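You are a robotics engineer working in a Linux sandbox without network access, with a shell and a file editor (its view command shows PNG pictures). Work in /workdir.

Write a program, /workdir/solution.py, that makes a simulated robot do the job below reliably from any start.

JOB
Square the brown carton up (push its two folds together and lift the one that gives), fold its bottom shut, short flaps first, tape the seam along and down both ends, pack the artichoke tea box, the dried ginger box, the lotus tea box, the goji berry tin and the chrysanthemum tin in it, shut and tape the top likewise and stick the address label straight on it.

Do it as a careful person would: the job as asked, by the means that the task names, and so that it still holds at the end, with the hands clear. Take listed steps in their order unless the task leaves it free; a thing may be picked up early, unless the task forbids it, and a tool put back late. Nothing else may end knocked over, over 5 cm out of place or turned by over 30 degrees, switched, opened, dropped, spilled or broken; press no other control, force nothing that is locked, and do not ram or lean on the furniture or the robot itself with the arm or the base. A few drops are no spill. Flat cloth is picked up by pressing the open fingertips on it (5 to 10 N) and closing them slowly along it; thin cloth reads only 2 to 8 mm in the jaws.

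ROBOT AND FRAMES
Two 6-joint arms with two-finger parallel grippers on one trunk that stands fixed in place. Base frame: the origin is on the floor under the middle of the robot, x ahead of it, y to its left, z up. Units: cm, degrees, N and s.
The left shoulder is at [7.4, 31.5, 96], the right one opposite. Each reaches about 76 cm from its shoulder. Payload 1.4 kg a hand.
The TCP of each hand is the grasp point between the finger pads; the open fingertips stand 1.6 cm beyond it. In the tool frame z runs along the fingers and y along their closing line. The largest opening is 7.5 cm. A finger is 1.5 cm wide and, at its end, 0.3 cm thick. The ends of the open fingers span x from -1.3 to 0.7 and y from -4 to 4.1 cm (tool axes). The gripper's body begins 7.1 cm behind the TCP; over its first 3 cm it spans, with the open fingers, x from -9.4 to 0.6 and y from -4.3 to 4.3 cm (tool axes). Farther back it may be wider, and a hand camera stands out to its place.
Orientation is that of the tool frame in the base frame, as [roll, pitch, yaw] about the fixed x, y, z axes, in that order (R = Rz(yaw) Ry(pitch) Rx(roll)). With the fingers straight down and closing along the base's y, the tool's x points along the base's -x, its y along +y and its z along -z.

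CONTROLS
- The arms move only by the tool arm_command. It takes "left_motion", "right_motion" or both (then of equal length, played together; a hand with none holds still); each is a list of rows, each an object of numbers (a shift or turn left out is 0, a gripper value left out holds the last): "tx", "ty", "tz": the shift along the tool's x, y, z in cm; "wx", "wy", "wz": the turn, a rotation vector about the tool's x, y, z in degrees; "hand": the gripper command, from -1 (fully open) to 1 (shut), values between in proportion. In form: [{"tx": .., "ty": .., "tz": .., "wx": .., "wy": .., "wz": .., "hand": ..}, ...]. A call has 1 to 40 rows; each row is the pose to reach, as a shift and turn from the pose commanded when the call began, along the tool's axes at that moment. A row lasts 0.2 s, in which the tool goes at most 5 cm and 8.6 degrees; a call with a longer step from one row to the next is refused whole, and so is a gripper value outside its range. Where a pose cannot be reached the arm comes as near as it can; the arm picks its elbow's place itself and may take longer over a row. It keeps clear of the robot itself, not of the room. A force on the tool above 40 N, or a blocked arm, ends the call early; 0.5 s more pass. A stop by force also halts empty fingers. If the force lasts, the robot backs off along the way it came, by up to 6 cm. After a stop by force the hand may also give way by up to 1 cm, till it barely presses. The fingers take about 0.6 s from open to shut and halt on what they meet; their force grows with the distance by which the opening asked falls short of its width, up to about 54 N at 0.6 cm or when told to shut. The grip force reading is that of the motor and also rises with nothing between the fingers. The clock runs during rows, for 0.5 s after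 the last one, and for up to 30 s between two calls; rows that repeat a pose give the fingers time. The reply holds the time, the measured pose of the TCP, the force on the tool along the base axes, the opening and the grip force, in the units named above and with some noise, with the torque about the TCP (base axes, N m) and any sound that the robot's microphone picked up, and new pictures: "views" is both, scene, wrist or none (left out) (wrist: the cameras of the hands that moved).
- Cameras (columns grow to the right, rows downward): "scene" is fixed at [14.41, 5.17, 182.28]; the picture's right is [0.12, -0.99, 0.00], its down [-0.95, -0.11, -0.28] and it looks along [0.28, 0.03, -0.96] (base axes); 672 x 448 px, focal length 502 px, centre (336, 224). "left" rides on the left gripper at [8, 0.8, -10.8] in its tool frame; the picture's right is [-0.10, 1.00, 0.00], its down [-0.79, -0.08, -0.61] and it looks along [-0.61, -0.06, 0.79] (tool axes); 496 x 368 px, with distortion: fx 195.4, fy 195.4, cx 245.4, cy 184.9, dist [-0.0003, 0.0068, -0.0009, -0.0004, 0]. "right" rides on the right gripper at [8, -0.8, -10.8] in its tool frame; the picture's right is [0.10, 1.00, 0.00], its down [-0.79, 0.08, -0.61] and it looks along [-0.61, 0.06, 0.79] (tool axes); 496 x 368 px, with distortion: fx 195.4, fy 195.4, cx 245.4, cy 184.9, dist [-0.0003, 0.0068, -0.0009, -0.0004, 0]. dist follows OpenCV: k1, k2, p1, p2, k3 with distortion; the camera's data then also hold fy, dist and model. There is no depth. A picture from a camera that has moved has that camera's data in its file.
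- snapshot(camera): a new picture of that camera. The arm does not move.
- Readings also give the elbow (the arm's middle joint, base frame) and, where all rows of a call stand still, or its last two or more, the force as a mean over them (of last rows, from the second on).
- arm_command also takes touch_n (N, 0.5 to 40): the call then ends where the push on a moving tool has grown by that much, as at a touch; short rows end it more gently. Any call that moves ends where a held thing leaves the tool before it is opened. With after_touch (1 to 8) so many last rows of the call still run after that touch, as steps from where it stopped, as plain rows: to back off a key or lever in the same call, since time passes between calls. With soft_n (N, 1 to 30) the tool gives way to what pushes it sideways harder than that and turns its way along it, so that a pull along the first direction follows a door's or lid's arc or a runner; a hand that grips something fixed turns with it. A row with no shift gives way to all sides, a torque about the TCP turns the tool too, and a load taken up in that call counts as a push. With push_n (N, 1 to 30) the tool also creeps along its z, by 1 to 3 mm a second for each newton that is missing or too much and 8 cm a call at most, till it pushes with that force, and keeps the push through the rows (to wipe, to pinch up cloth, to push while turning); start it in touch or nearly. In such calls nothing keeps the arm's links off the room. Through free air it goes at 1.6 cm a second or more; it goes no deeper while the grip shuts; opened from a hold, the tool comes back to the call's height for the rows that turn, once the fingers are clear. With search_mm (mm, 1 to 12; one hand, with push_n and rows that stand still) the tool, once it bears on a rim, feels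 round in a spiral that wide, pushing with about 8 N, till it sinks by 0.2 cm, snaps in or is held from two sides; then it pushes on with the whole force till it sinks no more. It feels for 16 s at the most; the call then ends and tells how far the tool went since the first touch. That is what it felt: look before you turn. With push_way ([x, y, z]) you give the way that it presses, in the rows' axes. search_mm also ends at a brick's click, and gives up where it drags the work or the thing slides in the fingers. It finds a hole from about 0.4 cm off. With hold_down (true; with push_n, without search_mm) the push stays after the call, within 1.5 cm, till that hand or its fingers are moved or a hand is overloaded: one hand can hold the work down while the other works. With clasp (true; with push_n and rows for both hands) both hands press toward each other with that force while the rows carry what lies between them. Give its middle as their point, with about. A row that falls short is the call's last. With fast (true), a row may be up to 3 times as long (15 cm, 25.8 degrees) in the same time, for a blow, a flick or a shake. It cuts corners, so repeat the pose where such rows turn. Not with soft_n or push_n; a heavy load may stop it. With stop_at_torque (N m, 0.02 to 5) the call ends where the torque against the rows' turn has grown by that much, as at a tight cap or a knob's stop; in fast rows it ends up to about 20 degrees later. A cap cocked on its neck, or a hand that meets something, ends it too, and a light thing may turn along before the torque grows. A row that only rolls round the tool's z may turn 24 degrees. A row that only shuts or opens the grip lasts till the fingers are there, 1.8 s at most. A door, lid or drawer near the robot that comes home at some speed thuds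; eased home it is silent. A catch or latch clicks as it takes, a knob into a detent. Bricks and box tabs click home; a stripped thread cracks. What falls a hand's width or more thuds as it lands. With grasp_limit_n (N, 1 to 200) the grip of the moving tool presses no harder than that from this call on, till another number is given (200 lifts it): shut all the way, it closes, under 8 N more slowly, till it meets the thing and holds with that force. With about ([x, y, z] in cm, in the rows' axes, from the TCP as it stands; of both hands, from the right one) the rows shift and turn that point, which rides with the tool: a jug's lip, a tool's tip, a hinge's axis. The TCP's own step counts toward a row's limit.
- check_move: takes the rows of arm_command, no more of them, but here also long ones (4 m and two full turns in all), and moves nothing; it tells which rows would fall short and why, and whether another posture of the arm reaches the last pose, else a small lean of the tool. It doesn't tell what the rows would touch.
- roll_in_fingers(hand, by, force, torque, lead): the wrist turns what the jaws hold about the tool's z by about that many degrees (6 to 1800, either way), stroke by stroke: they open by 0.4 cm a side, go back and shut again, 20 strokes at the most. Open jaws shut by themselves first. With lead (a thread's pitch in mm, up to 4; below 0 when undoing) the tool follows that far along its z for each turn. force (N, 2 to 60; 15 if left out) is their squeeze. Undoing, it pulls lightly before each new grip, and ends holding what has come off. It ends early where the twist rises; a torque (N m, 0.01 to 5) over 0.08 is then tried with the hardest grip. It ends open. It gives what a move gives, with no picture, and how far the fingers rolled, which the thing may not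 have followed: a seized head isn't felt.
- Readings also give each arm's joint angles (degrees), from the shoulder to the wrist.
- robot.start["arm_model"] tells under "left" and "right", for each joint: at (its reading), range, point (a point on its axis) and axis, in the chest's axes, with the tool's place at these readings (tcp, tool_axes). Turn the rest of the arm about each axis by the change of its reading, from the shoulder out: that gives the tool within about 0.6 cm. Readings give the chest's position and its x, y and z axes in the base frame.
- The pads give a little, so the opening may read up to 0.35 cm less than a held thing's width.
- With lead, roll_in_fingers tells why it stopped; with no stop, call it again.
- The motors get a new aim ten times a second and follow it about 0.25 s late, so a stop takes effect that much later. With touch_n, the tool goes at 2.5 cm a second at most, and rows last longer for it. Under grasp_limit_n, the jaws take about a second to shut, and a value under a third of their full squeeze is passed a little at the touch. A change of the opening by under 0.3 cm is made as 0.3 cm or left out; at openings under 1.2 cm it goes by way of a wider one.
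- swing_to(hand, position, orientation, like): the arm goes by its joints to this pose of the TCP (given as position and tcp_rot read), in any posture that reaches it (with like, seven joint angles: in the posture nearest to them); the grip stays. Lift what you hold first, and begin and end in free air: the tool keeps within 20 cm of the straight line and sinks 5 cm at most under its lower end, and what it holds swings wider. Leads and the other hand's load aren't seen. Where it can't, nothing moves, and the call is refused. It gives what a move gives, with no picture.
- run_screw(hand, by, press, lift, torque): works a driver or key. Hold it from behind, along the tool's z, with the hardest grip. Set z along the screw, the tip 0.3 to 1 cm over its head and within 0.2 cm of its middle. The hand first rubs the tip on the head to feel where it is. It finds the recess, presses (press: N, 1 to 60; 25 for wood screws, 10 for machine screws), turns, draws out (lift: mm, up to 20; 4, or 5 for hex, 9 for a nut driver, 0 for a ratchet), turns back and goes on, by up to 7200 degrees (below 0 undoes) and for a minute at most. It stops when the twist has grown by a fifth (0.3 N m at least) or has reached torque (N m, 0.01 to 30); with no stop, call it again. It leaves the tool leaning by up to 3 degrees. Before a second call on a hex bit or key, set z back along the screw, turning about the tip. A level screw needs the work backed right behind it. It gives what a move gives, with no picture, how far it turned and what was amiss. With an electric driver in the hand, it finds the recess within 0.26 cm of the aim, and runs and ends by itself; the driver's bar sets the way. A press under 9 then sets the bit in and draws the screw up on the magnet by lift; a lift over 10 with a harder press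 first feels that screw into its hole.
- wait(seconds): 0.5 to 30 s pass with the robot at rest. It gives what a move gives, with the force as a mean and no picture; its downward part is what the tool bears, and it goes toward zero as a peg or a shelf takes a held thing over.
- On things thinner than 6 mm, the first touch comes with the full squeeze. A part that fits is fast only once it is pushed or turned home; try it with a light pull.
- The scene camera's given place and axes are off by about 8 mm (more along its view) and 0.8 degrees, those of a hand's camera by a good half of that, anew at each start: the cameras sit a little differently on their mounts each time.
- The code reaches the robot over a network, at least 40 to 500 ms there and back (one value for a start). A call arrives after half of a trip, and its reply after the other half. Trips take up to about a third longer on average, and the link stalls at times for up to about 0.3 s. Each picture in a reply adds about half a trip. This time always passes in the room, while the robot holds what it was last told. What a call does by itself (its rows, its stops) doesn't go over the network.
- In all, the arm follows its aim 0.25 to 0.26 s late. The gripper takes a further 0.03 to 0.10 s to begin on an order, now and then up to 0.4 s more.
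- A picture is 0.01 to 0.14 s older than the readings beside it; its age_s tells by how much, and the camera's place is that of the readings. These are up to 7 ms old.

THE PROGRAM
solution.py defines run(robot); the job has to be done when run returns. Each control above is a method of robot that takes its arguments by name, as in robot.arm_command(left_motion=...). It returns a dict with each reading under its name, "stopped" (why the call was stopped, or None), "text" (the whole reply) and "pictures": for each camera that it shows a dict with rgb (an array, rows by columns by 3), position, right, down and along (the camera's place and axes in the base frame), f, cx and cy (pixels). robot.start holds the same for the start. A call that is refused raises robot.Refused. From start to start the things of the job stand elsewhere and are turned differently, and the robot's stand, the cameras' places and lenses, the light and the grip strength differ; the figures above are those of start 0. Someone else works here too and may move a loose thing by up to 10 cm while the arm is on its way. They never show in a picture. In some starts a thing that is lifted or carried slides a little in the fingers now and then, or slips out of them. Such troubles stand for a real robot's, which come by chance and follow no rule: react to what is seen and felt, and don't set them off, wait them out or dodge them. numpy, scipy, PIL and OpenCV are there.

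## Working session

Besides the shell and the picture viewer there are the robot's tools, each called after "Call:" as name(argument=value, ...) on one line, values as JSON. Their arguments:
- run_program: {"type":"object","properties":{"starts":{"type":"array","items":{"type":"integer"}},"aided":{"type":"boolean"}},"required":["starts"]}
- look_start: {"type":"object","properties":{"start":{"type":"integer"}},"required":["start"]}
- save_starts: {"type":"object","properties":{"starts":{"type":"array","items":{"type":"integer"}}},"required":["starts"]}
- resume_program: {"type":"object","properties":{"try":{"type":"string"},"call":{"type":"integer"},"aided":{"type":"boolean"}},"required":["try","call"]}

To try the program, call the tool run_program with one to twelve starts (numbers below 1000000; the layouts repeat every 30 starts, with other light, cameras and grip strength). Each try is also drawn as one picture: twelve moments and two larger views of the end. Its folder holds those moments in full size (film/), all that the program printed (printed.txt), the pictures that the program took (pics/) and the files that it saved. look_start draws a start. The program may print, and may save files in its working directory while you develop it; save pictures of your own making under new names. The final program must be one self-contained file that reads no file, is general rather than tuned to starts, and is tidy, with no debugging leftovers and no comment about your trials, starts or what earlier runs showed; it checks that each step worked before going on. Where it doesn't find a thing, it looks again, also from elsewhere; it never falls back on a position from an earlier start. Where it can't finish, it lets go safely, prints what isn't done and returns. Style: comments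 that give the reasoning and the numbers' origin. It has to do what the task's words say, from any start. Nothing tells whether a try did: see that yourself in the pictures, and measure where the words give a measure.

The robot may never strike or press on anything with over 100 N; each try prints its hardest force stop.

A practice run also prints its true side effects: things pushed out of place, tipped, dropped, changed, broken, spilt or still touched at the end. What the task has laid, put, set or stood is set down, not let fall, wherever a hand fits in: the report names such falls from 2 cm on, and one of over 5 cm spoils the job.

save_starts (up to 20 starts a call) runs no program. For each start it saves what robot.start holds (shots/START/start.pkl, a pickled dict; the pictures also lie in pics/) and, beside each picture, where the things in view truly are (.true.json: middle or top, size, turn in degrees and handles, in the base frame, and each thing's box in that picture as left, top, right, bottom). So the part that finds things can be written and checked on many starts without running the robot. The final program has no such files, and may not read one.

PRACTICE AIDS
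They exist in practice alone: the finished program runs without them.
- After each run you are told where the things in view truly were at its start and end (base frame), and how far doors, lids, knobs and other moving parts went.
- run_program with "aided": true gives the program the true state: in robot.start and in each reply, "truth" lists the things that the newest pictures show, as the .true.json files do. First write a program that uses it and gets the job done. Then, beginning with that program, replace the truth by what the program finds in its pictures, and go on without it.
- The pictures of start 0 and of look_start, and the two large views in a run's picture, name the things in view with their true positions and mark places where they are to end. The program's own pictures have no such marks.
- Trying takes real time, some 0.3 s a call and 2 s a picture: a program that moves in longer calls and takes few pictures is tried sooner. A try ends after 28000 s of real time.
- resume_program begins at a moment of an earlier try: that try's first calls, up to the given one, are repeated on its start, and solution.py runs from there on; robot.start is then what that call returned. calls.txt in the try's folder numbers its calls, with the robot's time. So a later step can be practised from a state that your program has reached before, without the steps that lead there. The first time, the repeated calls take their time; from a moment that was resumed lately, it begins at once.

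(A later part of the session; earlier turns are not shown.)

```bash
cd /workdir; sed -n 1,380p src/g_job.py
```

```text
# ---------------------------------------------------------------- the job

REST = dict(left=Pose([27, 36, 102], tool(-35, 25)), right=Pose([27, -36, 102], tool(35, 25)))
LOOKOUTS = [REST, dict(left=Pose([22, 48, 104], tool(-45, 25)), right=Pose([22, -48, 104], tool(45, 25))),
            dict(left=Pose([34, 30, 104], tool(0, 15)), right=Pose([34, -24, 104], tool(0, 25)))]
SHUT = dict(left=0, right=0)
ATTEMPTS = 5


class Job:
    """Each step starts from what was last seen, so that it can be taken up again after a mishap."""

    def __init__(self, robot):
        self.world = World()
        self.arms = Arms(robot, self.world.obstacles)
        self.eyes = Eyes(robot, self.arms, self.world)
        self.homes = {}  # where each thing was picked up
        self.grips = {}  #D
        self.packed = []
        self.maybe = []  # the other states that the carton may be in if a step goes wrong
        self.flaps_held = False

    @property
    def carton(self):
        return self.world.carton

    def steps(self):
        return [('finding the things', self.survey),
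                ('squaring the carton', self.square),
                ('standing it bottom up', self.stand_bottom_up),
                ('folding the bottom shut', self.fold_shut),
                ('taping the bottom', self.tape),
                ('laying it on its side', self.lay_down),
                ('standing it upright', self.stand_upright),
                ('packing', self.pack),
                ('folding the top shut', self.fold_shut),
                ('taping the top', self.tape),
                ('sticking the label on', self.label)]

    def attempt(self, step):
        for tries in range(ATTEMPTS):
            try:
                if tries:
                    self.let_go()
                    self.take_stock()
                step()
                self.maybe = []
                return
            except Trouble as trouble:
                note('TROUBLE', trouble); film(self)  #D
                if tries == ATTEMPTS - 1:
                    raise

    # ------------------------------------------------------------ looking

    def survey(self):
        for poses in LOOKOUTS:
            self.arms.travel(SHUT, **poses)
            before = self.eyes.save()
            missing = self.eyes.survey()
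            note('missing', missing)  #D
            if not missing:
                for name in ('carton', *LOOSE): show_look(self, name)  #D
                return
            self.eyes.restore(before)
        raise Trouble('cannot find the ' + ', '.join(missing))

    def take_stock(self):
        if self.carton:
            for poses in LOOKOUTS:
                self.arms.travel(SHUT, **poses)
                found = self.eyes.look_at_carton(others=self.maybe, scan=() if self.carton.lying else OUT)
                show_look(self, 'carton')  #D
                if found:
                    return
            raise Trouble('cannot find the carton')

    def see(self, *cameras, **doubts):
        found = self.eyes.look_at_carton(*cameras, **doubts)
        show_look(self, 'carton')  #D
        if not found:
            raise Trouble('the carton is not as expected')

    def approach(self, opening=None, scan=(), **goals):
        """Go to poses near the carton and look at it from there."""
        place = self.carton.place
        self.arms.travel(opening, **goals)
        self.see(scan=scan)
        far, round_ = place.gap(self.carton.place)
        if far > 3 or round_ > 12:
            raise Trouble('the carton has moved')

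    def reach_for(self, name, side, opening, choose_grip, back):
        """Bring the open hand near a thing, again if that has been moved meanwhile. Gives the grip, in the thing's axes."""
        for _ in range(4):
            place, grip = self.world.places[name], choose_grip()
            self.arms.travel({side: opening}, **{side: place @ (grip + back)})
            found = self.eyes.look_at(name, 'scene', side)
            show_look(self, name)  #D
            if not found:
                self.seek(name)
            elif (place @ grip).gap(self.world.places[name] @ grip)[0] < 2 and place.gap(self.world.places[name])[1] < 12 + 180 * (name in TINS):
                return grip
        raise Trouble('the %s does not stay in place' % name)

    def seek(self, name):
        for poses in LOOKOUTS:
            self.arms.travel(**poses)
            found = self.eyes.look_at(name, *CAMERAS, within=200)
            show_look(self, name)  #D
            if found:
                return
        raise Trouble('cannot find the ' + name)

    def viewpoint(self, side, point, normal):
        """A comfortable pose from which a hand's camera looks squarely at a point, past its fingers."""
        arms, mount = self.arms, self.eyes.mount[side]
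        poses, merits = [], []
        for _ in range(500):
            way = unit(normal + 0.5 * Z + arms.dice.normal(0, 0.4, 3))
            eye = point + arms.dice.uniform(17, 28) * way
            R = tool(heading(point - eye) + arms.dice.uniform(-45, 45), arms.dice.uniform(0, 55), arms.dice.uniform(-15, 15))
            pose = Pose(eye - R @ mount.p, R)
            across, down, ahead = (pose @ mount).inv() @ point
            if abs(across) < 0.9 * ahead and -0.65 * ahead < down < 0.5 * abs(across) - 0.2 * ahead:
                poses.append(pose)
                merits.append(way @ normal - pose.gap(arms.goal[side])[0] / 150)
        eases = arms.ease(side, poses, self.world.obstacles(), hand_balls(arms.width(side)))
        note('place view ease %.1f' % eases[int(np.argmax(np.minimum(eases, 3) + merits))])  #D
        return poses[int(np.argmax(np.minimum(eases, 3) + merits))]

    # ------------------------------------------------------------ holding and letting go

    def hold(self, name, side, grip, balls):
        place, home = self.world.places[name], self.homes.get(name)
        if not home or home.gap(place)[0] > 3:
            self.homes[name] = place
        self.grips[name] = grip  #D
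        self.world.places[name], self.world.holder[name] = grip.inv(), side
        self.eyes.doubt(name, SLIDE, anew=True)
        self.arms.held[side] = np.c_[grip.inv() @ balls[:, :3], balls[:, 3]]

    def release(self, name, place):
        side = self.world.holder.pop(name)
        self.world.places[name] = place
        self.eyes.doubt(name, on_table(1, 8 * (name not in TINS), 0.3 * (name in GOODS)), anew=True)
        self.arms.load[side], self.arms.held[side] = None, np.zeros((0, 4))

    def check_held(self, name):
        if self.arms.width(self.world.holder[name]) < GRIPPED[name] - 1:
            self.release(name, self.homes[name])
            raise Trouble('the %s has slipped out' % name)

    def put_back(self, name):
        arms, side = self.arms, self.world.holder[name]
        home = self.homes[name] @ self.world.places[name].inv()
        arms.travel(**{side: home + 8 * Z})
        arms.try_move(**{side: [home + 2.5 * Z, home]}, speed=7)
        self.release(name, self.homes[name])
        arms.try_move(**{side: home}, speed=4)
        arms.grip(side, min(GRIPPED[name] + 2.6, 7.5), grasp_limit_n=200)
        arms.try_move(**{side: home + 9 * Z}, speed=12)

    def let_go(self):
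        """Draw both hands back from whatever they touch, and put back what they hold."""
        arms, holder = self.arms, self.world.holder
        self.flaps_held = False
        for side in SIDES:
            pose = arms.pose(side)
            if side not in holder.values() and 0.1 < arms.width(side) < 1:
                arms.try_move(**{side: pose}, opening={side: 2}, rest=2)
            if pose.gap(REST[side])[0] > 5:
                pose = pose @ Pose(-3.5 * Z * (side not in holder.values()))
                arms.try_move(**{side: [pose + 0.5 * Z, pose + 6 * Z]}, speed=8)
        for name in list(holder):
            self.check_held(name)
            self.put_back(name)
        arms.travel(SHUT, **REST)

    # ------------------------------------------------------------ where to work

    def ease(self, hands, shapes=(), hold=(), without=()):
        """How comfortable each of some plans is, in cm: the least gap between the room and the hands'
        poses, the carton's shapes or (on the table) the points in hold. hands: (side, balls, poses of each plan)."""
        blocks = self.world.room(without)
        eases = [self.arms.ease(side, [p for plan in plans for p in plan], blocks, balls).reshape(len(plans), -1).min(1)
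                 for side, balls, plans in hands]
        if len(shapes):
            eases += [block.gap(np.array(shapes)) for block in blocks]
        if len(hold):
            eases.append(self.world.from_edge(np.array(hold)).min(1))
        return np.min(eases, axis=0)

    def best_place(self, ease, guess, spread=(3, 3, 5), pull=0.03):
        """A random search, ever finer, for a place that is comfortable (3 cm is plenty) and near the guess."""
        guess = best = vec(*guess.p[:2], yaw_of(guess))
        for scale, count in ((2, 100), (1, 40), (0.6, 30), (0.35, 30), (0.2, 20)):
            tries = np.vstack([best, best + self.arms.dice.normal(0, scale, (count, 3)) * spread])
            eases = np.minimum(ease([spot(*t) for t in tries]), 3)
            pick = np.argmax(eases - pull * np.linalg.norm((tries - guess) * [1, 1, 0.4], axis=1))
            best = tries[pick]
        note('place', f1(best), 'ease %.1f' % eases[pick])  #D
        return spot(*best), eases[pick]

    def ease_at(self, places, hands, shape, hold=(), without=()):
        """The same for work whose poses, shape and footing are given in the axes of its place."""
        return self.ease([(side, balls, [[place @ p for p in poses] for place in places]) for side, balls, poses in hands],
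                         [np.c_[place @ shape[:, :3], shape[:, 3]] for place in places],
                         [place @ np.array(hold) for place in places] if len(hold) else (), without)

    # ------------------------------------------------------------ squaring

    def ease_to_square(self, floors):
        return np.max([self.ease_to_push(floors, pitch) for pitch in (12, 26)], axis=0)

    def ease_to_push(self, floors, pitch):
        right = [at_right_fold(RIGHT_FOLD - Y * (shear == FLAT), shear, pitch=pitch) for shear in (FLAT, 20, 45, 90)]
        hands = [('left', hand_balls(0), [at_left_fold(LEFT_FOLD + Y)]), ('right', hand_balls(SPACER), right)]
        shape = Carton(Pose(-WIDE / 2 * Y)).points()
        return self.ease_at(floors, hands, shape, [LEFT_FOLD - 2 * X, RIGHT_FOLD - 2 * X])

    def ease_to_overbend(self, floors):
        edge = Pose((HIGH / 2 + FLAP) * X)
        hands = [('left', hand_balls(0), [at_left_fold(LEFT_FOLD + Y)]),
                 ('right', hand_balls(SPACER), [at_right_fold(RIGHT_FOLD, shear) for shear in (90, 135)]),
                 ('right', hand_balls(5), [edge @ lifting(0, 0, along, 30, HIGH + FLAP) for along in (4.3, 10.5)])]
        shape = np.vstack([Carton(Pose(-WIDE / 2 * cos(shear) * Y), shear=shear).points() for shear in (90, 135)])
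        return self.ease_at(floors, hands, shape, [LEFT_FOLD - 4 * X, -LEFT_FOLD - 4 * X])

    def square(self):
        for force in (17, 22, 27):
            if self.carton.shear < 8:
                self.drag_into_place()
            if abs(self.carton.shear - 90) > 12:
                self.push_folds(force)
            if abs(self.carton.shear - 90) < 12:
                return
        raise Trouble('the carton does not stay square')

    def drag_into_place(self):
        """The hands need room beside both folds."""
        arms = self.arms
        goal, best = self.best_place(self.ease_to_square, self.carton.floor.toward(spot(41, -1, 0), 0.5))
        for _ in range(4):
            floor = self.carton.floor
            if self.ease_to_square([floor])[0] > min(0.6 * best, best - 0.3, 1.5):
                return
            self.approach(SHUT, **{s: dragging(floor, s, 7) for s in SIDES})
            floor = self.carton.floor
            way = self.drag_way(floor, goal)
            arms.try_move(**{s: [dragging(floor, s, 2), dragging(floor, s, -0.6)] for s in SIDES}, speed=10)
            pressed = {s: [dragging(floor, s).pushing(-4.5 * Z)] for s in SIDES}
            for place in way:
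                for s in SIDES:
                    pose = dragging(place, s)
                    slide = pose.p - pressed[s][-1].p
                    pressed[s].append(pose.pushing(2.4 * slide / max(norm(slide), 0.3) - 4.5 * Z))
            arms.try_move(**pressed, speed=8, spin=15)
            arms.move(**{s: [Pose(arms.pose(s).p, arms.goal[s].R) + up * Z for up in (0, 7)] for s in SIDES})
            self.carton.place = goal @ Pose(-WIDE / 2 * Y)
            self.see()

    def drag_way(self, start, goal):
        """Straight, or round a corner if the flat carton would brush something."""
        shape, ways = Carton(Pose(-WIDE / 2 * Y)).points(), []
        for along_x, along_y, turned in ((0.5, 0.5, 0.5), (1, 0, 0), (1, 0, 1), (0, 1, 0), (0, 1, 1), (0, 0, 1)):
            via = Pose(start.p + (goal.p - start.p) * [along_x, along_y, 0], start.toward(goal, turned).R)
            ways.append([start.toward(via, 0.5), via, via.toward(goal, 0.5), goal])
        eases = [min(self.ease_at(way, [], shape).min(), 1.5) for way in ways]
        return ways[int(np.argmax(eases))]

    def push_folds(self, force):
        """Push the folds together and lift the right one; then bend the walls past square, as they spring back."""
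        arms, floor, start = self.arms, self.carton.floor, self.carton.shear if self.carton.shear > 8 else FLAT
        pitch = max((12, 19, 26), key=lambda pitch: min(self.ease_to_push([floor], pitch)[0], 2))
        note('pitch', pitch, '%.1f' % self.ease_to_push([floor], pitch)[0])  #D

        def both(left, right, shear, push, down=0):
            return dict(left=floor @ at_left_fold(left, push, 2), right=floor @ at_right_fold(right, shear, push, down, pitch))

        def beside(left, right, *ups):
            return dict(left=[floor @ at_left_fold(left + Y + up * Z) for up in ups],
                        right=[floor @ at_right_fold(right - Y + up * Z, start, pitch=pitch) for up in ups])

        def tips_at():
            return [floor.inv() @ arms.tip(side) for side in SIDES]

        def back_off():
            arms.move(**beside(left, right, 0.5, 7), speed=10)
            self.see(others=self.maybe)

        left, right = LEFT_FOLD, RIGHT_FOLD
        self.approach(dict(left=0, right=SPACER), **{s: poses[0] for s, poses in beside(left, right, 6).items()})
        floor = self.carton.floor
        self.maybe = [Carton(floor @ Pose(-WIDE / 2 * cos(shear) * Y), shear=shear) for shear in (FLAT, 15, 30, 50, 70, 90)]
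        if start == FLAT:  # the folds are 3 mm thin, so the fingertips take their height from the table
            arms.try_move(**beside(left, right, 2, -0.9), speed=4)
            left, right = (vec(*fold[:2], tip[2]) for fold, tip in zip((left, right), tips_at()))
            show(self, 'landed', f1(left), f1(right))  #D
            if left[2] > LEFT_FOLD[2] + 0.7 or right[2] > RIGHT_FOLD[2] + 0.8 + 0.7 * sin(pitch):
                return back_off()
            arms.try_move(**both(left, right, FLAT, 3, 2), speed=5)
            arms.try_move(**both(left, right, FLAT, 6), speed=5)
            left, right = tips_at()
            show(self, 'touch', f1(left), f1(right))  #D
            for shear, push in ((10, 10), (11, force), (20, 0.7 * force), (35, 8)):
                arms.try_move(**both(left, right, shear, push, push * sin(shear) / 2.5), speed=6, rest=2 if shear < 20 else 0)
                nearer = norm(left - right) - norm(np.subtract(*tips_at()))
                show(self, 'th%d' % shear, 'span %.2f' % nearer)  #D
                if nearer > 3:  # a finger has slipped over its fold
                    break
            if not 0.9 < nearer < 3:  # the folds come 1.7 cm nearer if it has opened this far
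                arms.try_move(**both(left, right, FLAT, 2), speed=8)
                return back_off()
        else:
            arms.try_move(**beside(left, right, 2, 0), speed=4)
            arms.try_move(**both(left, right, start, 3), speed=4)
        rising = [both(left, right, *stage) for stage in ((35, 8, 1.8), (55, 5.6, 3.6), (75, 4.8, 4.2), (90, 4.5, 4.6)) if stage[0] >= min(start, 90)]
        arms.try_move(**{s: [poses[s] for poses in rising] for s in SIDES}, speed=8)
        self.overbend(floor, left, right)

    def overbend(self, floor, left, right):
        """With a fingertip at each fold of the squared carton; left and right are where they met the flat one."""
        arms = self.arms
        floor, _ = self.best_place(self.ease_to_overbend, floor)
        arms.try_move(left=floor @ at_left_fold(left, 5.5, 1), right=floor @ at_right_fold(right, 90, 3.5, 4.6), speed=6, spin=10)
        show(self, 'shift')  #D

        def leaning(shear, onward, inward):
            return floor @ at_right_fold(right, shear, onward * sin(shear) + inward * cos(shear), inward * sin(shear) - onward * cos(shear))

        # From here the right hand's own weight on the wall keeps the carton from sliding.
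        arms.try_move(left=floor @ at_left_fold(left, 2, 1), right=leaning(100, 2.5, 7), speed=6)
        arms.move(left=[floor @ at_left_fold(left + [0, 1, 1]), floor @ at_left_fold(left + [0, 4, 9])], speed=12)
        self.world.carton = Carton(floor @ Pose(-WIDE / 2 * cos(100) * Y), shear=100)
        arms.travel(left=REST['left'])
        arms.try_move(right=[leaning(shear, 2.5, inward) for shear, inward in ((112, 5), (125, 4), (135, 3.5))], speed=8)
        show(self, 'over')  #D
        arms.wait(8)  # the creases give a little more with time
        arms.move(right=[floor @ at_right_fold(right, shear, 0, down) for shear, down in ((125, 3), (112, 2), (100, 1.5), (90, 1))]
                  + [floor @ at_right_fold(right + [0, -4, 4], 90)], speed=8)
        self.world.carton = Carton(floor, shear=90)
        self.see(others=self.maybe)

    # ------------------------------------------------------------ turning the carton

    def ease_to_work(self, places, upright):
        """For all that is done to the standing carton."""
        carton = Carton(Pose(), lying=False, shear=90)
        carton.flaps['lower', 'near'] = 90 * upright
        rim, shut, gun = carton.rim, hand_balls(0), np.vstack([hand_balls(2.2), np.c_[GUN_GRIP.inv() @ GUN_BALLS[:, :3], GUN_BALLS[:, 3]]])
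        edge = rim.inv() @ Pose(-(WIDE / 2 + CARD) * X)
        stood = [edge @ lifting(90, 87, along, reach=rim.p[2]) + 1.5 * X for along in (4.5, 9.5)]
        hands = [('left', shut, [folding_short('left', 0, off=2), holding_short(9.5), holding_near(), rolling('left', 40), rolling('right', 0, 4)]),
                 ('right', shut, [folding_short('right', 0, off=2), rolling('near', 0, 4), rolling('near', 60), rolling('far', 0, 4), rolling('far', 60),
                                  pressing('near'), pressing('far'), bracing(up=3), bracing(0, 3)] + stood),
                 ('left', gun, [gun_over(y, z, lean) @ GUN_GRIP for y, z, lean, _, _ in (TAPE_RIGHT[0], TAPE_TOP[0], TAPE_TOP[-1], TAPE_LEFT[-1])])]
        if upright:
            hands.append(('left', shut, [packing(slot, up) for slot in SLOTS['box'] + SLOTS['tin'] for up in (0, 5, OVER_FLAPS)]))
        else:
            hands += [(s, shut, [rim.inv() @ laying_down(Pose(), Pose())[0] @ clasping(s, off=2)]) for s in SIDES]
        with_gun = self.ease_at(places, [(s, b, [rim @ p for p in poses]) for s, b, poses in hands[2:3]], carton.points(), without=['tape gun'])
        corners = [(-8.5, -4, 0), (0, -12, 0), (8.5, -12, 0)]  # the nearest corner may stand over the table's edge
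        return np.minimum(with_gun, self.ease_at(places, [(s, b, [rim @ p for p in poses]) for s, b, poses in hands[:2] + hands[3:]],
                                                 carton.points(), corners))

    def stand_bottom_up(self):
        self.stand_up(False)

    def stand_upright(self):
        self.stand_up(True)

    def stand_up(self, upright):
        """Lift the lying carton by its upper flap till it hangs, and set it down on its far end."""
        if not self.carton.lying:
            return
        arms = self.arms
        place, _ = self.best_place(lambda places: self.ease_to_work(places, upright), spot(42, 1, -45), (2, 2, 3))
```

```bash
cd /workdir; sed -n 381,762p src/g_job.py
```

```text
        beyond = HIGH / 2 + (CARD / 2 if upright else FLAP)
        reach = beyond + HIGH / 2
        self.approach(dict(right=5), left=REST['left'], right=self.carton.place @ Pose(beyond * X) @ lifting(0, 0, 10.5, 30, reach) + 2 * Z)
        self.maybe = [self.carton.copy(), self.carton.copy(place=place @ Pose(-(WIDE / 2 + beyond) * X)), self.carton.copy(place=place, lying=False)]
        start, end = self.carton.place @ Pose(beyond * X), place @ Pose(-(WIDE / 2 + CARD - 1.2) * X)
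        arms.move(right=start @ lifting(0, 0, 4.3, 30, reach), speed=8)
        arms.move(right=start @ lifting(0, 15, 4.3, 30, reach), opening=dict(right=2), speed=8)
        arms.move(right=start @ lifting(0, 30, reach=reach), opening=dict(right=0), rest=3)
        show(self, 'pinch')  #D
        if not 0.1 < arms.width('right') < 0.8:
            raise Trouble('the flap is not between the fingers')
        over = math.degrees(math.atan2(reach, WIDE + 1.5 * CARD))  # at this tilt the hand is right over the edge
        arms.try_move(right=[start.toward(end @ Pose(-2 * X), share) @ lifting(over * share, 30 + 57 * share, reach=reach) for share in (0.33, 0.66, 1)]
                  + [end @ lifting(over + 9, 87, reach=reach) + 3 * Z], speed=10, rest=3)
        show(self, 'hang')  #D
        arms.try_move(right=[(end @ lifting(tilt, 87, reach=reach)).pushing(-1.5 * Z) for tilt in np.linspace(over + 15, 90, 4)], speed=8)
        show(self, 'down')  #D
        arms.try_move(right=end @ lifting(90, 87, reach=reach), opening=dict(right=2.5), rest=3)
        arms.move(right=end @ lifting(90, 87, 9.5, reach=reach), speed=10)
        self.carton.place, self.carton.lying = place, False
        self.see(others=self.maybe)
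        if self.carton.lying:
            raise Trouble('the carton has not stood up')

    def ease_to_lay(self, start, ends):
        edge, reach = Pose((HIGH + CARD) / 2 * X), HIGH + CARD / 2
        ways = [laying_down(start, end) for end in ends]
        hands = [(s, hand_balls(0), [[point @ clasping(s) for point in way] + [way[-1] @ clasping(s, off=2)] for way in ways]) for s in SIDES]
        lying = self.carton.copy(place=Pose())
        lying.turn_over()
        lift = [('right', hand_balls(5), [edge @ lifting(0, 0, along, 30, reach) for along in (4.3, 10.5)])]
        feet = [(-HIGH / 2 - FLAP, y, 0) for y in (-8, 8)]
        return np.minimum(self.ease(hands), self.ease_at(ends, lift, lying.points(), feet))

    def lay_down(self):
        """Clasp the ends, lift, tip it away and let it down. The hands cannot turn all the way
        with it, so for the last third it stands on its edge and turns between them."""
        if self.carton.lying:
            return
        arms, start = self.arms, self.carton.place
        end, _ = self.best_place(lambda ends: self.ease_to_lay(start, ends), spot(start.p[0] + 7, start.p[1] - 6, -15))
        self.approach(SHUT, **{s: laying_down(start, end)[0] @ clasping(s, off=2.5) for s in SIDES})
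        way, lying = laying_down(self.carton.place, end), self.carton.copy(place=end)
        lying.turn_over()
        self.maybe = [self.carton.copy(), self.carton.copy(place=end @ Pose(-15 * X)), lying.copy()]
        arms.try_move(**{s: [way[0] @ clasping(s, off=0.5), way[0] @ clasping(s, 2), way[0] @ clasping(s, 9)] for s in SIDES}, speed=4, rest=2)
        show(self, 'clasp')  #D
        for k in range(1, len(way)):  #D
            arms.try_move(**{s: way[k] @ clasping(s, 9) for s in SIDES}, speed=7, spin=25); film(self); show(self, 'lay%d' % k)  #D
        if 0:  #D
            arms.try_move(**{s: [point @ clasping(s, 9) for point in way[1:]] for s in SIDES}, speed=7, spin=25)
        arms.move(**{s: [way[-1] @ clasping(s), way[-1] @ clasping(s, off=2.5)] for s in SIDES}, speed=5)
        self.world.carton = lying
        self.see(others=self.maybe)
        if not self.carton.lying:
            raise Trouble('the carton has not tipped over')

    # ------------------------------------------------------------ folding

    def flap(self, wall):
        return self.carton.flaps['upper', wall]

    def fold_shut(self):
        """Ends with the right hand holding both long flaps down."""
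        if min(self.flap('left'), self.flap('right')) < 50 and max(self.flap('near'), self.flap('far')) < 18:
            self.fold_short_flaps()
        self.fold_long_flaps()

    def pinch(self, side, wall):
        """From over a flap's edge."""
        self.arms.move(**{side: [self.carton.rim @ rolling(wall, self.flap(wall), back) for back in (4, 0)]}, speed=7)
        if not 0.1 < self.arms.grip(side, 0) < 0.8:
            raise Trouble('the %s flap is not between the fingers' % wall)
        show(self, 'pinched')  #D

    def roll(self, side, wall, angle, force=0):
        """Turn a pinched flap in. At the end the hand takes up so much of its spring."""
        poses = [rolling(wall, a, force=-3 * Z) for a in np.linspace(self.flap(wall), angle, 5)[1:]]
        if force:
            poses[-1] = rolling(wall, angle, force=-force * flap_normal(wall, angle))
        self.arms.try_move(**{side: [self.carton.rim @ pose for pose in poses]}, speed=6, spin=24)
        self.carton.set_flaps(angle, wall)
        show(self, 'rolled ' + wall)  #D

    def lag(self, side, normal):
        """How far a fingertip has stayed behind, along a direction in the carton's axes."""
        return (self.arms.tip(side) - self.arms.goal[side] @ TIP) @ self.carton.rim.R @ normal

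    def fold_short_flaps(self):
        """Crease each in the fingers: pushed, a new crease shoves the light carton away. Then push both
        at once, so that the pushes cancel, and well past flat: they spring back by two fifths."""
        arms = self.arms
        for wall in ('right', 'left'):
            if self.flap(wall) < 11:
                self.approach(dict(left=4, right=0), left=self.carton.rim @ rolling(wall, self.flap(wall), 5), right=REST['right'])
                self.pinch('left', wall)
                self.roll('left', wall, 40)
                arms.move(left=[self.carton.rim @ rolling(wall, angle) for angle in (31, 22)], speed=8, spin=30)
                arms.grip('left', 2.5)
                arms.move(left=self.carton.rim @ rolling(wall, 22, 4.5), speed=10)
                self.carton.set_flaps(18, wall)
        before = min(self.flap('left'), self.flap('right'))
        self.approach(SHUT, **{s: self.carton.rim @ folding_short(s, before, off=3.5) for s in SIDES})
        rim, force = self.carton.rim, dict.fromkeys(SIDES, 4.0)
        arms.move(**{s: [rim @ folding_short(s, before, off=off) for off in (1.2, -0.2)] for s in SIDES}, speed=5)
        for angle in (max(45, before + 15), 85, 126):
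            for _ in range(3):
                arms.try_move(**{s: [rim @ folding_short(s, a, force[s]) for a in ((before + angle) / 2, angle)] for s in SIDES}, speed=7)
                lags, before = {s: self.lag(s, flap_normal(s, angle)) for s in SIDES}, angle
                force = {s: float(np.clip(force[s] + 1.3 * lags[s], 2, 10)) for s in SIDES}  # the arms give 1 cm to 1.3 N
                show(self, 'short%d' % angle, f1(force.values()))  #D
                if max(lags.values()) < 0.7:
                    break
        arms.move(**{s: [rim @ folding_short(s, 100, force[s] / 2), rim @ folding_short(s, 70), rim @ folding_short(s, 60, off=2),
                         rim @ folding_short(s, 60, off=2) + 6 * Z] for s in SIDES}, speed=10)
        self.carton.set_flaps(66, 'left', 'right')

    def fold_long_flaps(self):
        """A long flap jams on short flaps that stand up, so the left hand holds those down
        until the near flap lies on them, and then the near flap until the far one is down too."""
        arms, force = self.arms, 6.5
        if self.flap('near') < 36:
            self.approach(dict(left=7.5, right=4), SIDES, left=self.carton.rim @ holding_short(10), right=self.carton.rim @ rolling('near', self.flap('near'), 5))
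            if min(self.flap('left'), self.flap('right')) < 45:
                raise Trouble('a short flap has not folded')
            rim = self.carton.rim
            arms.try_move(left=[rim @ holding_short(4), rim @ holding_short(0, 2.5)], speed=7)
            self.pinch('right', 'near')
            self.roll('right', 'near', 40)
            film(self)  #D
            arms.move(left=[rim @ holding_short(2), rim @ holding_short(7)], speed=12)
            self.turn_down('near', force)
        else:
            self.approach(dict(left=0, right=BOTH), left=self.carton.rim @ holding_near(12), right=self.carton.rim @ pressing('near', self.flap('near')) + 5 * Z)
            rim = self.carton.rim
        force = self.press_home('near', force)
        arms.move(left=[rim @ holding_near(5), rim @ holding_near(1.5)], opening=dict(left=0), speed=12)
        arms.try_move(left=[rim @ holding_near(), rim @ holding_near(0, force + 1)], speed=5)
        far = self.flap('far')
        arms.move(right=[rim @ pressing('near'), rim @ pressing('near') + 9 * Z,
                         rim @ (rolling('far', far, 5) if far < 36 else pressing('far', far) + 4 * Z)], opening=dict(right=4 if far < 36 else BOTH), speed=12)
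        self.carton.set_flaps(90, 'left', 'right', 'near')
        self.see(scan=['near'])
        if self.flap('near') < 72:
            raise Trouble('the near flap has come up again')
        if far < 36:
            self.pinch('right', 'far')
            self.turn_down('far', force)
        self.press_home('far', force)
        arms.try_move(left=[rim @ holding_near(), rim @ holding_near(8)], right=self.carton.rim @ pressing('far', 90, 11), speed=8)
        self.carton.set_flaps(90, *OUT)
        self.see(scan=['near', 'far'])
        if min(self.flap('near'), self.flap('far')) < 72:
            raise Trouble('the long flaps are not held down')
        self.carton.set_flaps(90, *OUT)
        self.flaps_held = True

    def turn_down(self, wall, force):
        """The hand cannot turn all the way with a pinched flap. From 60 degrees on a push no longer shoves
        the carton, so there it opens and turns back, which brings the inner finger out from under the flap."""
        self.roll('right', wall, 60, 0.8 * force)
        for angle, hand, opening in ((60, 32, 1.8), (66, 0, BOTH)):
            self.arms.try_move(right=self.carton.rim @ rolling(wall, angle, 0, -force * flap_normal(wall, angle), hand, opening), opening=dict(right=opening))
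        self.carton.set_flaps(66, wall)
        film(self); show(self, 'unrolled')  #D

    def press_home(self, wall, force):
        """Gives the force that it took."""
        start = self.flap(wall)
        way = [(angle, np.interp(angle, (46, 66), (0.3, 1))) for angle in np.linspace(start, 90, 4)]
        for _ in range(3):
            self.arms.try_move(right=[self.carton.rim @ pressing(wall, angle, share * force) for angle, share in way], speed=6)
            lag, way = self.lag('right', Z), way[-1:]
            show(self, wall + '90', '%.1f' % force)  #D
            if lag < 0.4:
                break
            force = min(force + 0.8 + 1.3 * lag, 11)
        if abs(lag) > 1.2:  # it jams, or the finger has slipped off
            raise Trouble('the %s flap does not go down' % wall)
        return force

    # ------------------------------------------------------------ taping

    def take_gun(self):
        arms = self.arms
        grasp = self.reach_for('tape gun', 'left', 5, lambda: GUN_GRIP, 9 * Z)
        grasp = self.world.places['tape gun'] @ grasp
        arms.move(left=[grasp + 4 * Z, grasp], speed=8)
        if abs(arms.grip('left', 0, grasp_limit_n=200) - GRIPPED['tape gun']) > 0.5:
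            arms.grip('left', 5)
            raise Trouble('the tape gun is not between the fingers')
        self.hold('tape gun', 'left', GUN_GRIP, GUN_BALLS)
        arms.load['left'] = GUN_WEIGHT * Z, GUN_GRIP.inv() @ GUN_BALANCE
        self.eyes.doubt('left arm', (0, 0.7, 0.7, 0.7, 0.3, 0.3))  # the load bends the arm beyond what the motors feel
        arms.move(left=grasp + 9 * Z, speed=10)

    def with_gun(self, y, z, lean, onward=0, down=0):
        """The left hand's pose for a place of the roller, however the gun sits in the fingers."""
        gun = self.world.places['tape gun']
        return self.carton.rim @ (gun_over(y, z, lean) @ gun.inv()).pushing((0, onward, -down), gun.p)

    def roller(self):
        return self.carton.rim.inv() @ self.eyes.place('tape gun').p

    def check_gun(self):
        self.check_held('tape gun')
        found = self.eyes.look_at_held('tape gun', *CAMERAS)
        show_look(self, 'tape gun')  #D
        far, round_ = (self.world.places['tape gun'] @ GUN_GRIP).gap(Pose())
        if not found or far > 3 or round_ > 15:
            raise Trouble('the tape gun has slid in the fingers')

    def tape(self):
        """A short piece holds the flaps, so that the right hand can get out of the way of the whole strip."""
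        if not self.flaps_held and min(self.flap('near'), self.flap('far')) < 72:
            self.fold_shut()
        if self.flaps_held or not self.check_tape():
            self.take_gun()
            if self.flaps_held:
                self.tack()
            self.lay_strip()
            self.put_back('tape gun')
            if not self.check_tape():
                raise Trouble('the tape does not cover the seam and both ends')

    def touch_down(self, y):
        """Gives how much lower the roller is than the joints tell."""
        self.arms.try_move(left=[self.with_gun(y, TOP + 2.2, 15), self.with_gun(y, TOP + 0.2, 15), self.with_gun(y, TOP + 0.5, 15, 0, 5)], speed=4, rest=2)
        show(self, 'tack', f1(self.roller()))  #D
        return float(np.clip(self.roller()[2] - TOP, -1, 2))

    def tack(self):
        arms, gun = self.arms, self.with_gun
        self.approach(left=gun(2, TOP + 4.5, 15))
        self.check_gun()
        top = TOP + self.touch_down(2)
        arms.try_move(left=[gun(9, top, 18, 1, 5), gun(9.4, top + 1, 18)], speed=4)
        arms.move(left=gun(9.4, top + 13, 20), speed=8)  # the tape tears on the blade once 12 cm hang free
        arms.move(right=[self.carton.rim @ pressing('far') + up * Z for up in (0, 5)], speed=5)
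        self.flaps_held = False
        self.see(scan=['near', 'far'])
        if min(self.flap('near'), self.flap('far')) < 72:
            raise Trouble('the tape does not hold the flaps')
        self.carton.set_flaps(90, *OUT)

    def lay_strip(self):
        arms, gun = self.arms, self.with_gun
        y, z, lean, _, _ = TAPE_RIGHT[0]
        self.approach(dict(right=0), left=gun(4, TOP + 6, 12), right=self.carton.rim @ bracing(up=4))
        self.check_gun()
        rim = self.carton.rim
        arms.try_move(right=[rim @ bracing(up=1), rim @ bracing(up=-0.3), rim @ bracing(force=10)], speed=5)
        arms.move(left=[gun(y - 1.5, TOP + 3, lean), gun(y - 1.7, z, lean)], speed=12)
        film(self); show(self, 'before', f1(self.roller()))  #D
        arms.try_move(left=[gun(y, z, lean), gun(*TAPE_RIGHT[0])], speed=3, rest=2)
        show(self, 'wall', f1(self.roller()))  #D
        shift = vec(np.clip(self.roller()[1] - y, -1, 1), 0, 0, 0, 0)

        def roll_along(stations):
            arms.try_move(left=[gun(*(station + shift)) for station in stations], speed=4, spin=25)
            film(self); show(self, 'tape', f1(self.roller()))  #D
            self.check_held('tape gun')

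        roll_along(TAPE_RIGHT[1:] + TAPE_TOP[:2])
        shift[1] = np.clip(self.roller()[2] - TOP, -1, 1.5)
        roll_along(TAPE_TOP[2:4])
        arms.try_move(right=[rim @ bracing(), rim @ bracing(up=1.5), rim @ bracing(0, 1.5), rim @ bracing(0, -0.3), rim @ bracing(0, force=10)], speed=8)
        roll_along(TAPE_TOP[4:] + TAPE_LEFT)
        y, z, lean, _, _ = TAPE_LEFT[-1] + shift
        arms.move(left=[gun(y + 2.5, z, lean), gun(y + 3, z + 6, 40), gun(y + 2, z + 14, 25)], speed=8)
        arms.move(right=[rim @ bracing(0), rim @ bracing(0, 5)], speed=8)

    def check_tape(self):
        """Each hand looks at its end wall, and the scene camera at the top."""
        rim = self.carton.rim
        ends = {s: (rim @ (OUT[s] * (LONG / 2 + CARD) - 2 * Z), rim.R @ OUT[s]) for s in SIDES}
        self.approach(SHUT, ['near', 'far'], **{s: self.viewpoint(s, *ends[s]) for s in SIDES})
        if min(self.flap('near'), self.flap('far')) < 72:
            return False
        self.carton.set_flaps(90, *OUT)
        rim = self.carton.rim
        parts = [([(x, y, CARD / 2) for x in (-0.8, 0.8) for y in range(-10, 11, 2)], Z)]
        parts += [([OUT[s] * (LONG / 2 + CARD) + [x, 0, -z] for x in (-0.6, 0.6) for z in (1, 2, 3)], OUT[s]) for s in SIDES]
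        likes = [self.eyes.shows('orange', rim @ np.array(points, float), rim.R @ normal) for points, normal in parts]
        note('tape', *[''.join('?' if v != v else '%d' % min(9, v * 10) for v in like) for like in likes])  #D
        return all((like < 0.3).mean() < 0.15 for like in likes)

    # ------------------------------------------------------------ packing

    def pack(self):
        shoulder = self.arms.chain['left'].points[0]
        while len(self.packed) < len(GOODS):
            name = min((name for name in GOODS if name not in self.packed), key=lambda name: norm(self.world.places[name].p - shoulder))
            self.put_in(name, SLOTS['box' if GOODS[name] is BOX else 'tin'][sum(GOODS[other] is GOODS[name] for other in self.packed)])
        for name in GOODS:  # from here on they are hidden
            del self.world.places[name]

    def grasp_for(self, name, pitch):
        """Across a box or a tin, from the easiest side. Out of reach, the hand leans toward it."""
        pose, size = self.world.places[name], GOODS[name]
        ways = [(yaw, lean) for yaw in ((0, 180) if size is BOX else range(0, 360, 15)) for lean in range(-30, 31, 5)]
        grasps = [Pose(GRIP_UP * Z, turn(yaw * Z) @ turn(lean * X) @ tool(0, pitch)) for yaw, lean in ways]
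        poses = [pose @ grasp + up * Z for grasp in grasps for up in (0, 7)]
        blocks = self.world.room(without=[name]) + list(self.carton.plates().values())
        eases = self.arms.ease('left', poses, blocks, hand_balls(size[1] + 1.6)).reshape(-1, 2).min(1)
        pick = int(np.argmax(np.minimum(eases, 1) - 0.02 * np.abs(ways)[:, 1]))
        note('grasp', name, ways[pick], 'ease %.1f' % eases[pick])  #D
        return grasps[pick]

    def put_in(self, name, slot):
        arms, world, width = self.arms, self.world, GRIPPED[name]
        arms.travel(right=REST['right'])
        grip = self.reach_for(name, 'left', 7.2, lambda: self.grasp_for(name, slot[2]), 7 * Z)
        grasp = world.places[name] @ grip
        arms.move(left=[grasp + 3.5 * Z, grasp], speed=7, rest=1)
        if abs(arms.grip('left', 0, grasp_limit_n=12) - width) > 0.7:
            arms.grip('left', 7.2, grasp_limit_n=200)
            raise Trouble('the %s is not between the fingers' % name)
        show(self, 'grip', name)  #D
        self.hold(name, 'left', grip, beads(*np.outer((-1, 1), X) * (GOODS[name][0] - width) / 2, 2.9, 2))
        arms.move(left=grasp + 7 * Z, speed=10)
        self.approach(left=self.carton.rim @ packing(slot, OVER_FLAPS))
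        self.check_held(name)
        rim = self.carton.rim
        arms.try_move(left=[rim @ packing(slot, up) for up in (OVER_FLAPS - 1, 11, 5)], speed=10)
        film(self); show(self, 'in', name)  #D
        arms.try_move(left=rim @ packing(slot, -0.4), speed=5, rest=1)
        show(self, 'set', name)  #D
        self.release(name, rim @ Pose([slot[0], slot[1], FLOOR + BOX[2] / 2], turn(90 * Z)))
        arms.grip('left', width + 0.7, grasp_limit_n=200)
        arms.try_move(left=[rim @ packing(slot, up) for up in (5, 11, OVER_FLAPS)], speed=12)
        self.packed.append(name)
        self.eyes.look_at(name, 'scene', 'left', within=5); show_look(self, name); show(self, 'out', name)  #D

    # ------------------------------------------------------------ the label

    def grip_for_label(self):
        blocks = self.world.room(without=['address label', 'label feeder']) + list(self.carton.plates().values())
        poses = [self.world.places['address label'] @ (grip + shift) for grip in LABEL_GRIPS for shift in (0 * X, -4 * X, 8 * Z - 4 * X)]
        eases = self.arms.ease('right', poses, blocks, hand_balls(3)).reshape(-1, 3).min(1)
        note('grasp label', int(np.argmax(np.minimum(eases, 1.5))), 'ease %.1f' % eases.max())  #D
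        return LABEL_GRIPS[int(np.argmax(np.minimum(eases, 1.5)))]

    def take_label(self):
        """Gives the hand's pose in the label's axes."""
        arms = self.arms
        arms.travel(left=REST['left'])
        grip = self.reach_for('address label', 'right', 3, self.grip_for_label, -4.5 * X)
        label = self.world.places['address label']
        arms.move(right=[label @ (grip - 3 * X), label @ grip], speed=5)
        arms.grip('right', 0)
        film(self); show(self, 'label', 'address label')  #D
        arms.try_move(right=[label @ (grip + shift) for shift in ((-1.5, 0, 1.5), (-3, 0, 5), (-4, 0, 9))], speed=5)
        self.hold('address label', 'right', grip, np.vstack([beads((-4, y, 0), (4.5, y, 0), 2, 3) for y in (-2, 2)]))
        film(self, 'scene', 'right'); show(self, 'peeled', 'address label')  #D
        return grip

    def label(self):
        """The label clings to the lower finger, so the left hand holds it down while that one draws out."""
        arms = self.arms
        grip = self.take_label()
        self.approach(dict(left=0), left=self.carton.rim @ smoothing(9, 0, 7), right=self.carton.rim @ labelling(grip, 10))
        rim = self.carton.rim
        show(self, 'over', 'address label')  #D
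        for up in (6, 4, 2, 0):
            arms.try_move(right=rim @ labelling(grip, up), speed=5)
            film(self, 'scene', 'left'); show(self, 'down', 'address label')  #D
        arms.try_move(left=[rim @ smoothing(3, 0, 3), rim @ smoothing(3, 0), rim @ smoothing(3, 0, 0, 6)], speed=6, rest=2)
        show(self, 'held', 'address label')  #D
        arms.try_move(right=rim @ labelling(grip, 0.5), opening=dict(right=1.2), rest=2)
        arms.try_move(right=[rim @ Pose(shift) @ labelling(grip, 0.5) for shift in ((0, -3, 0.2), (0, -6, 1.5), (0, -8, 6))], speed=4)
        self.release('address label', rim @ LABEL_PLACE)
        film(self, 'scene', 'left', 'right'); show(self, 'free', 'address label')  #D
        arms.travel(right=REST['right'])
        for across, way in ((0, (3, -5)), (2.4, (0, 5)), (2.4, (0, -5)), (-2.4, (0, 5)), (-2.4, (0, -5))):
            first, last = way
            arms.try_move(left=[rim @ smoothing(first, across, 1.5 * bool(across)), rim @ smoothing(first, across, 0, 5), rim @ smoothing(last, across, 0, 5),
                                rim @ smoothing(last, across, 1.5)], speed=6)
        show(self, 'smoothed', 'address label')  #D
        arms.move(left=rim @ smoothing(0, 0, 8))
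        arms.travel(**REST)
        film(self, 'scene', 'left', 'right')  #D
```

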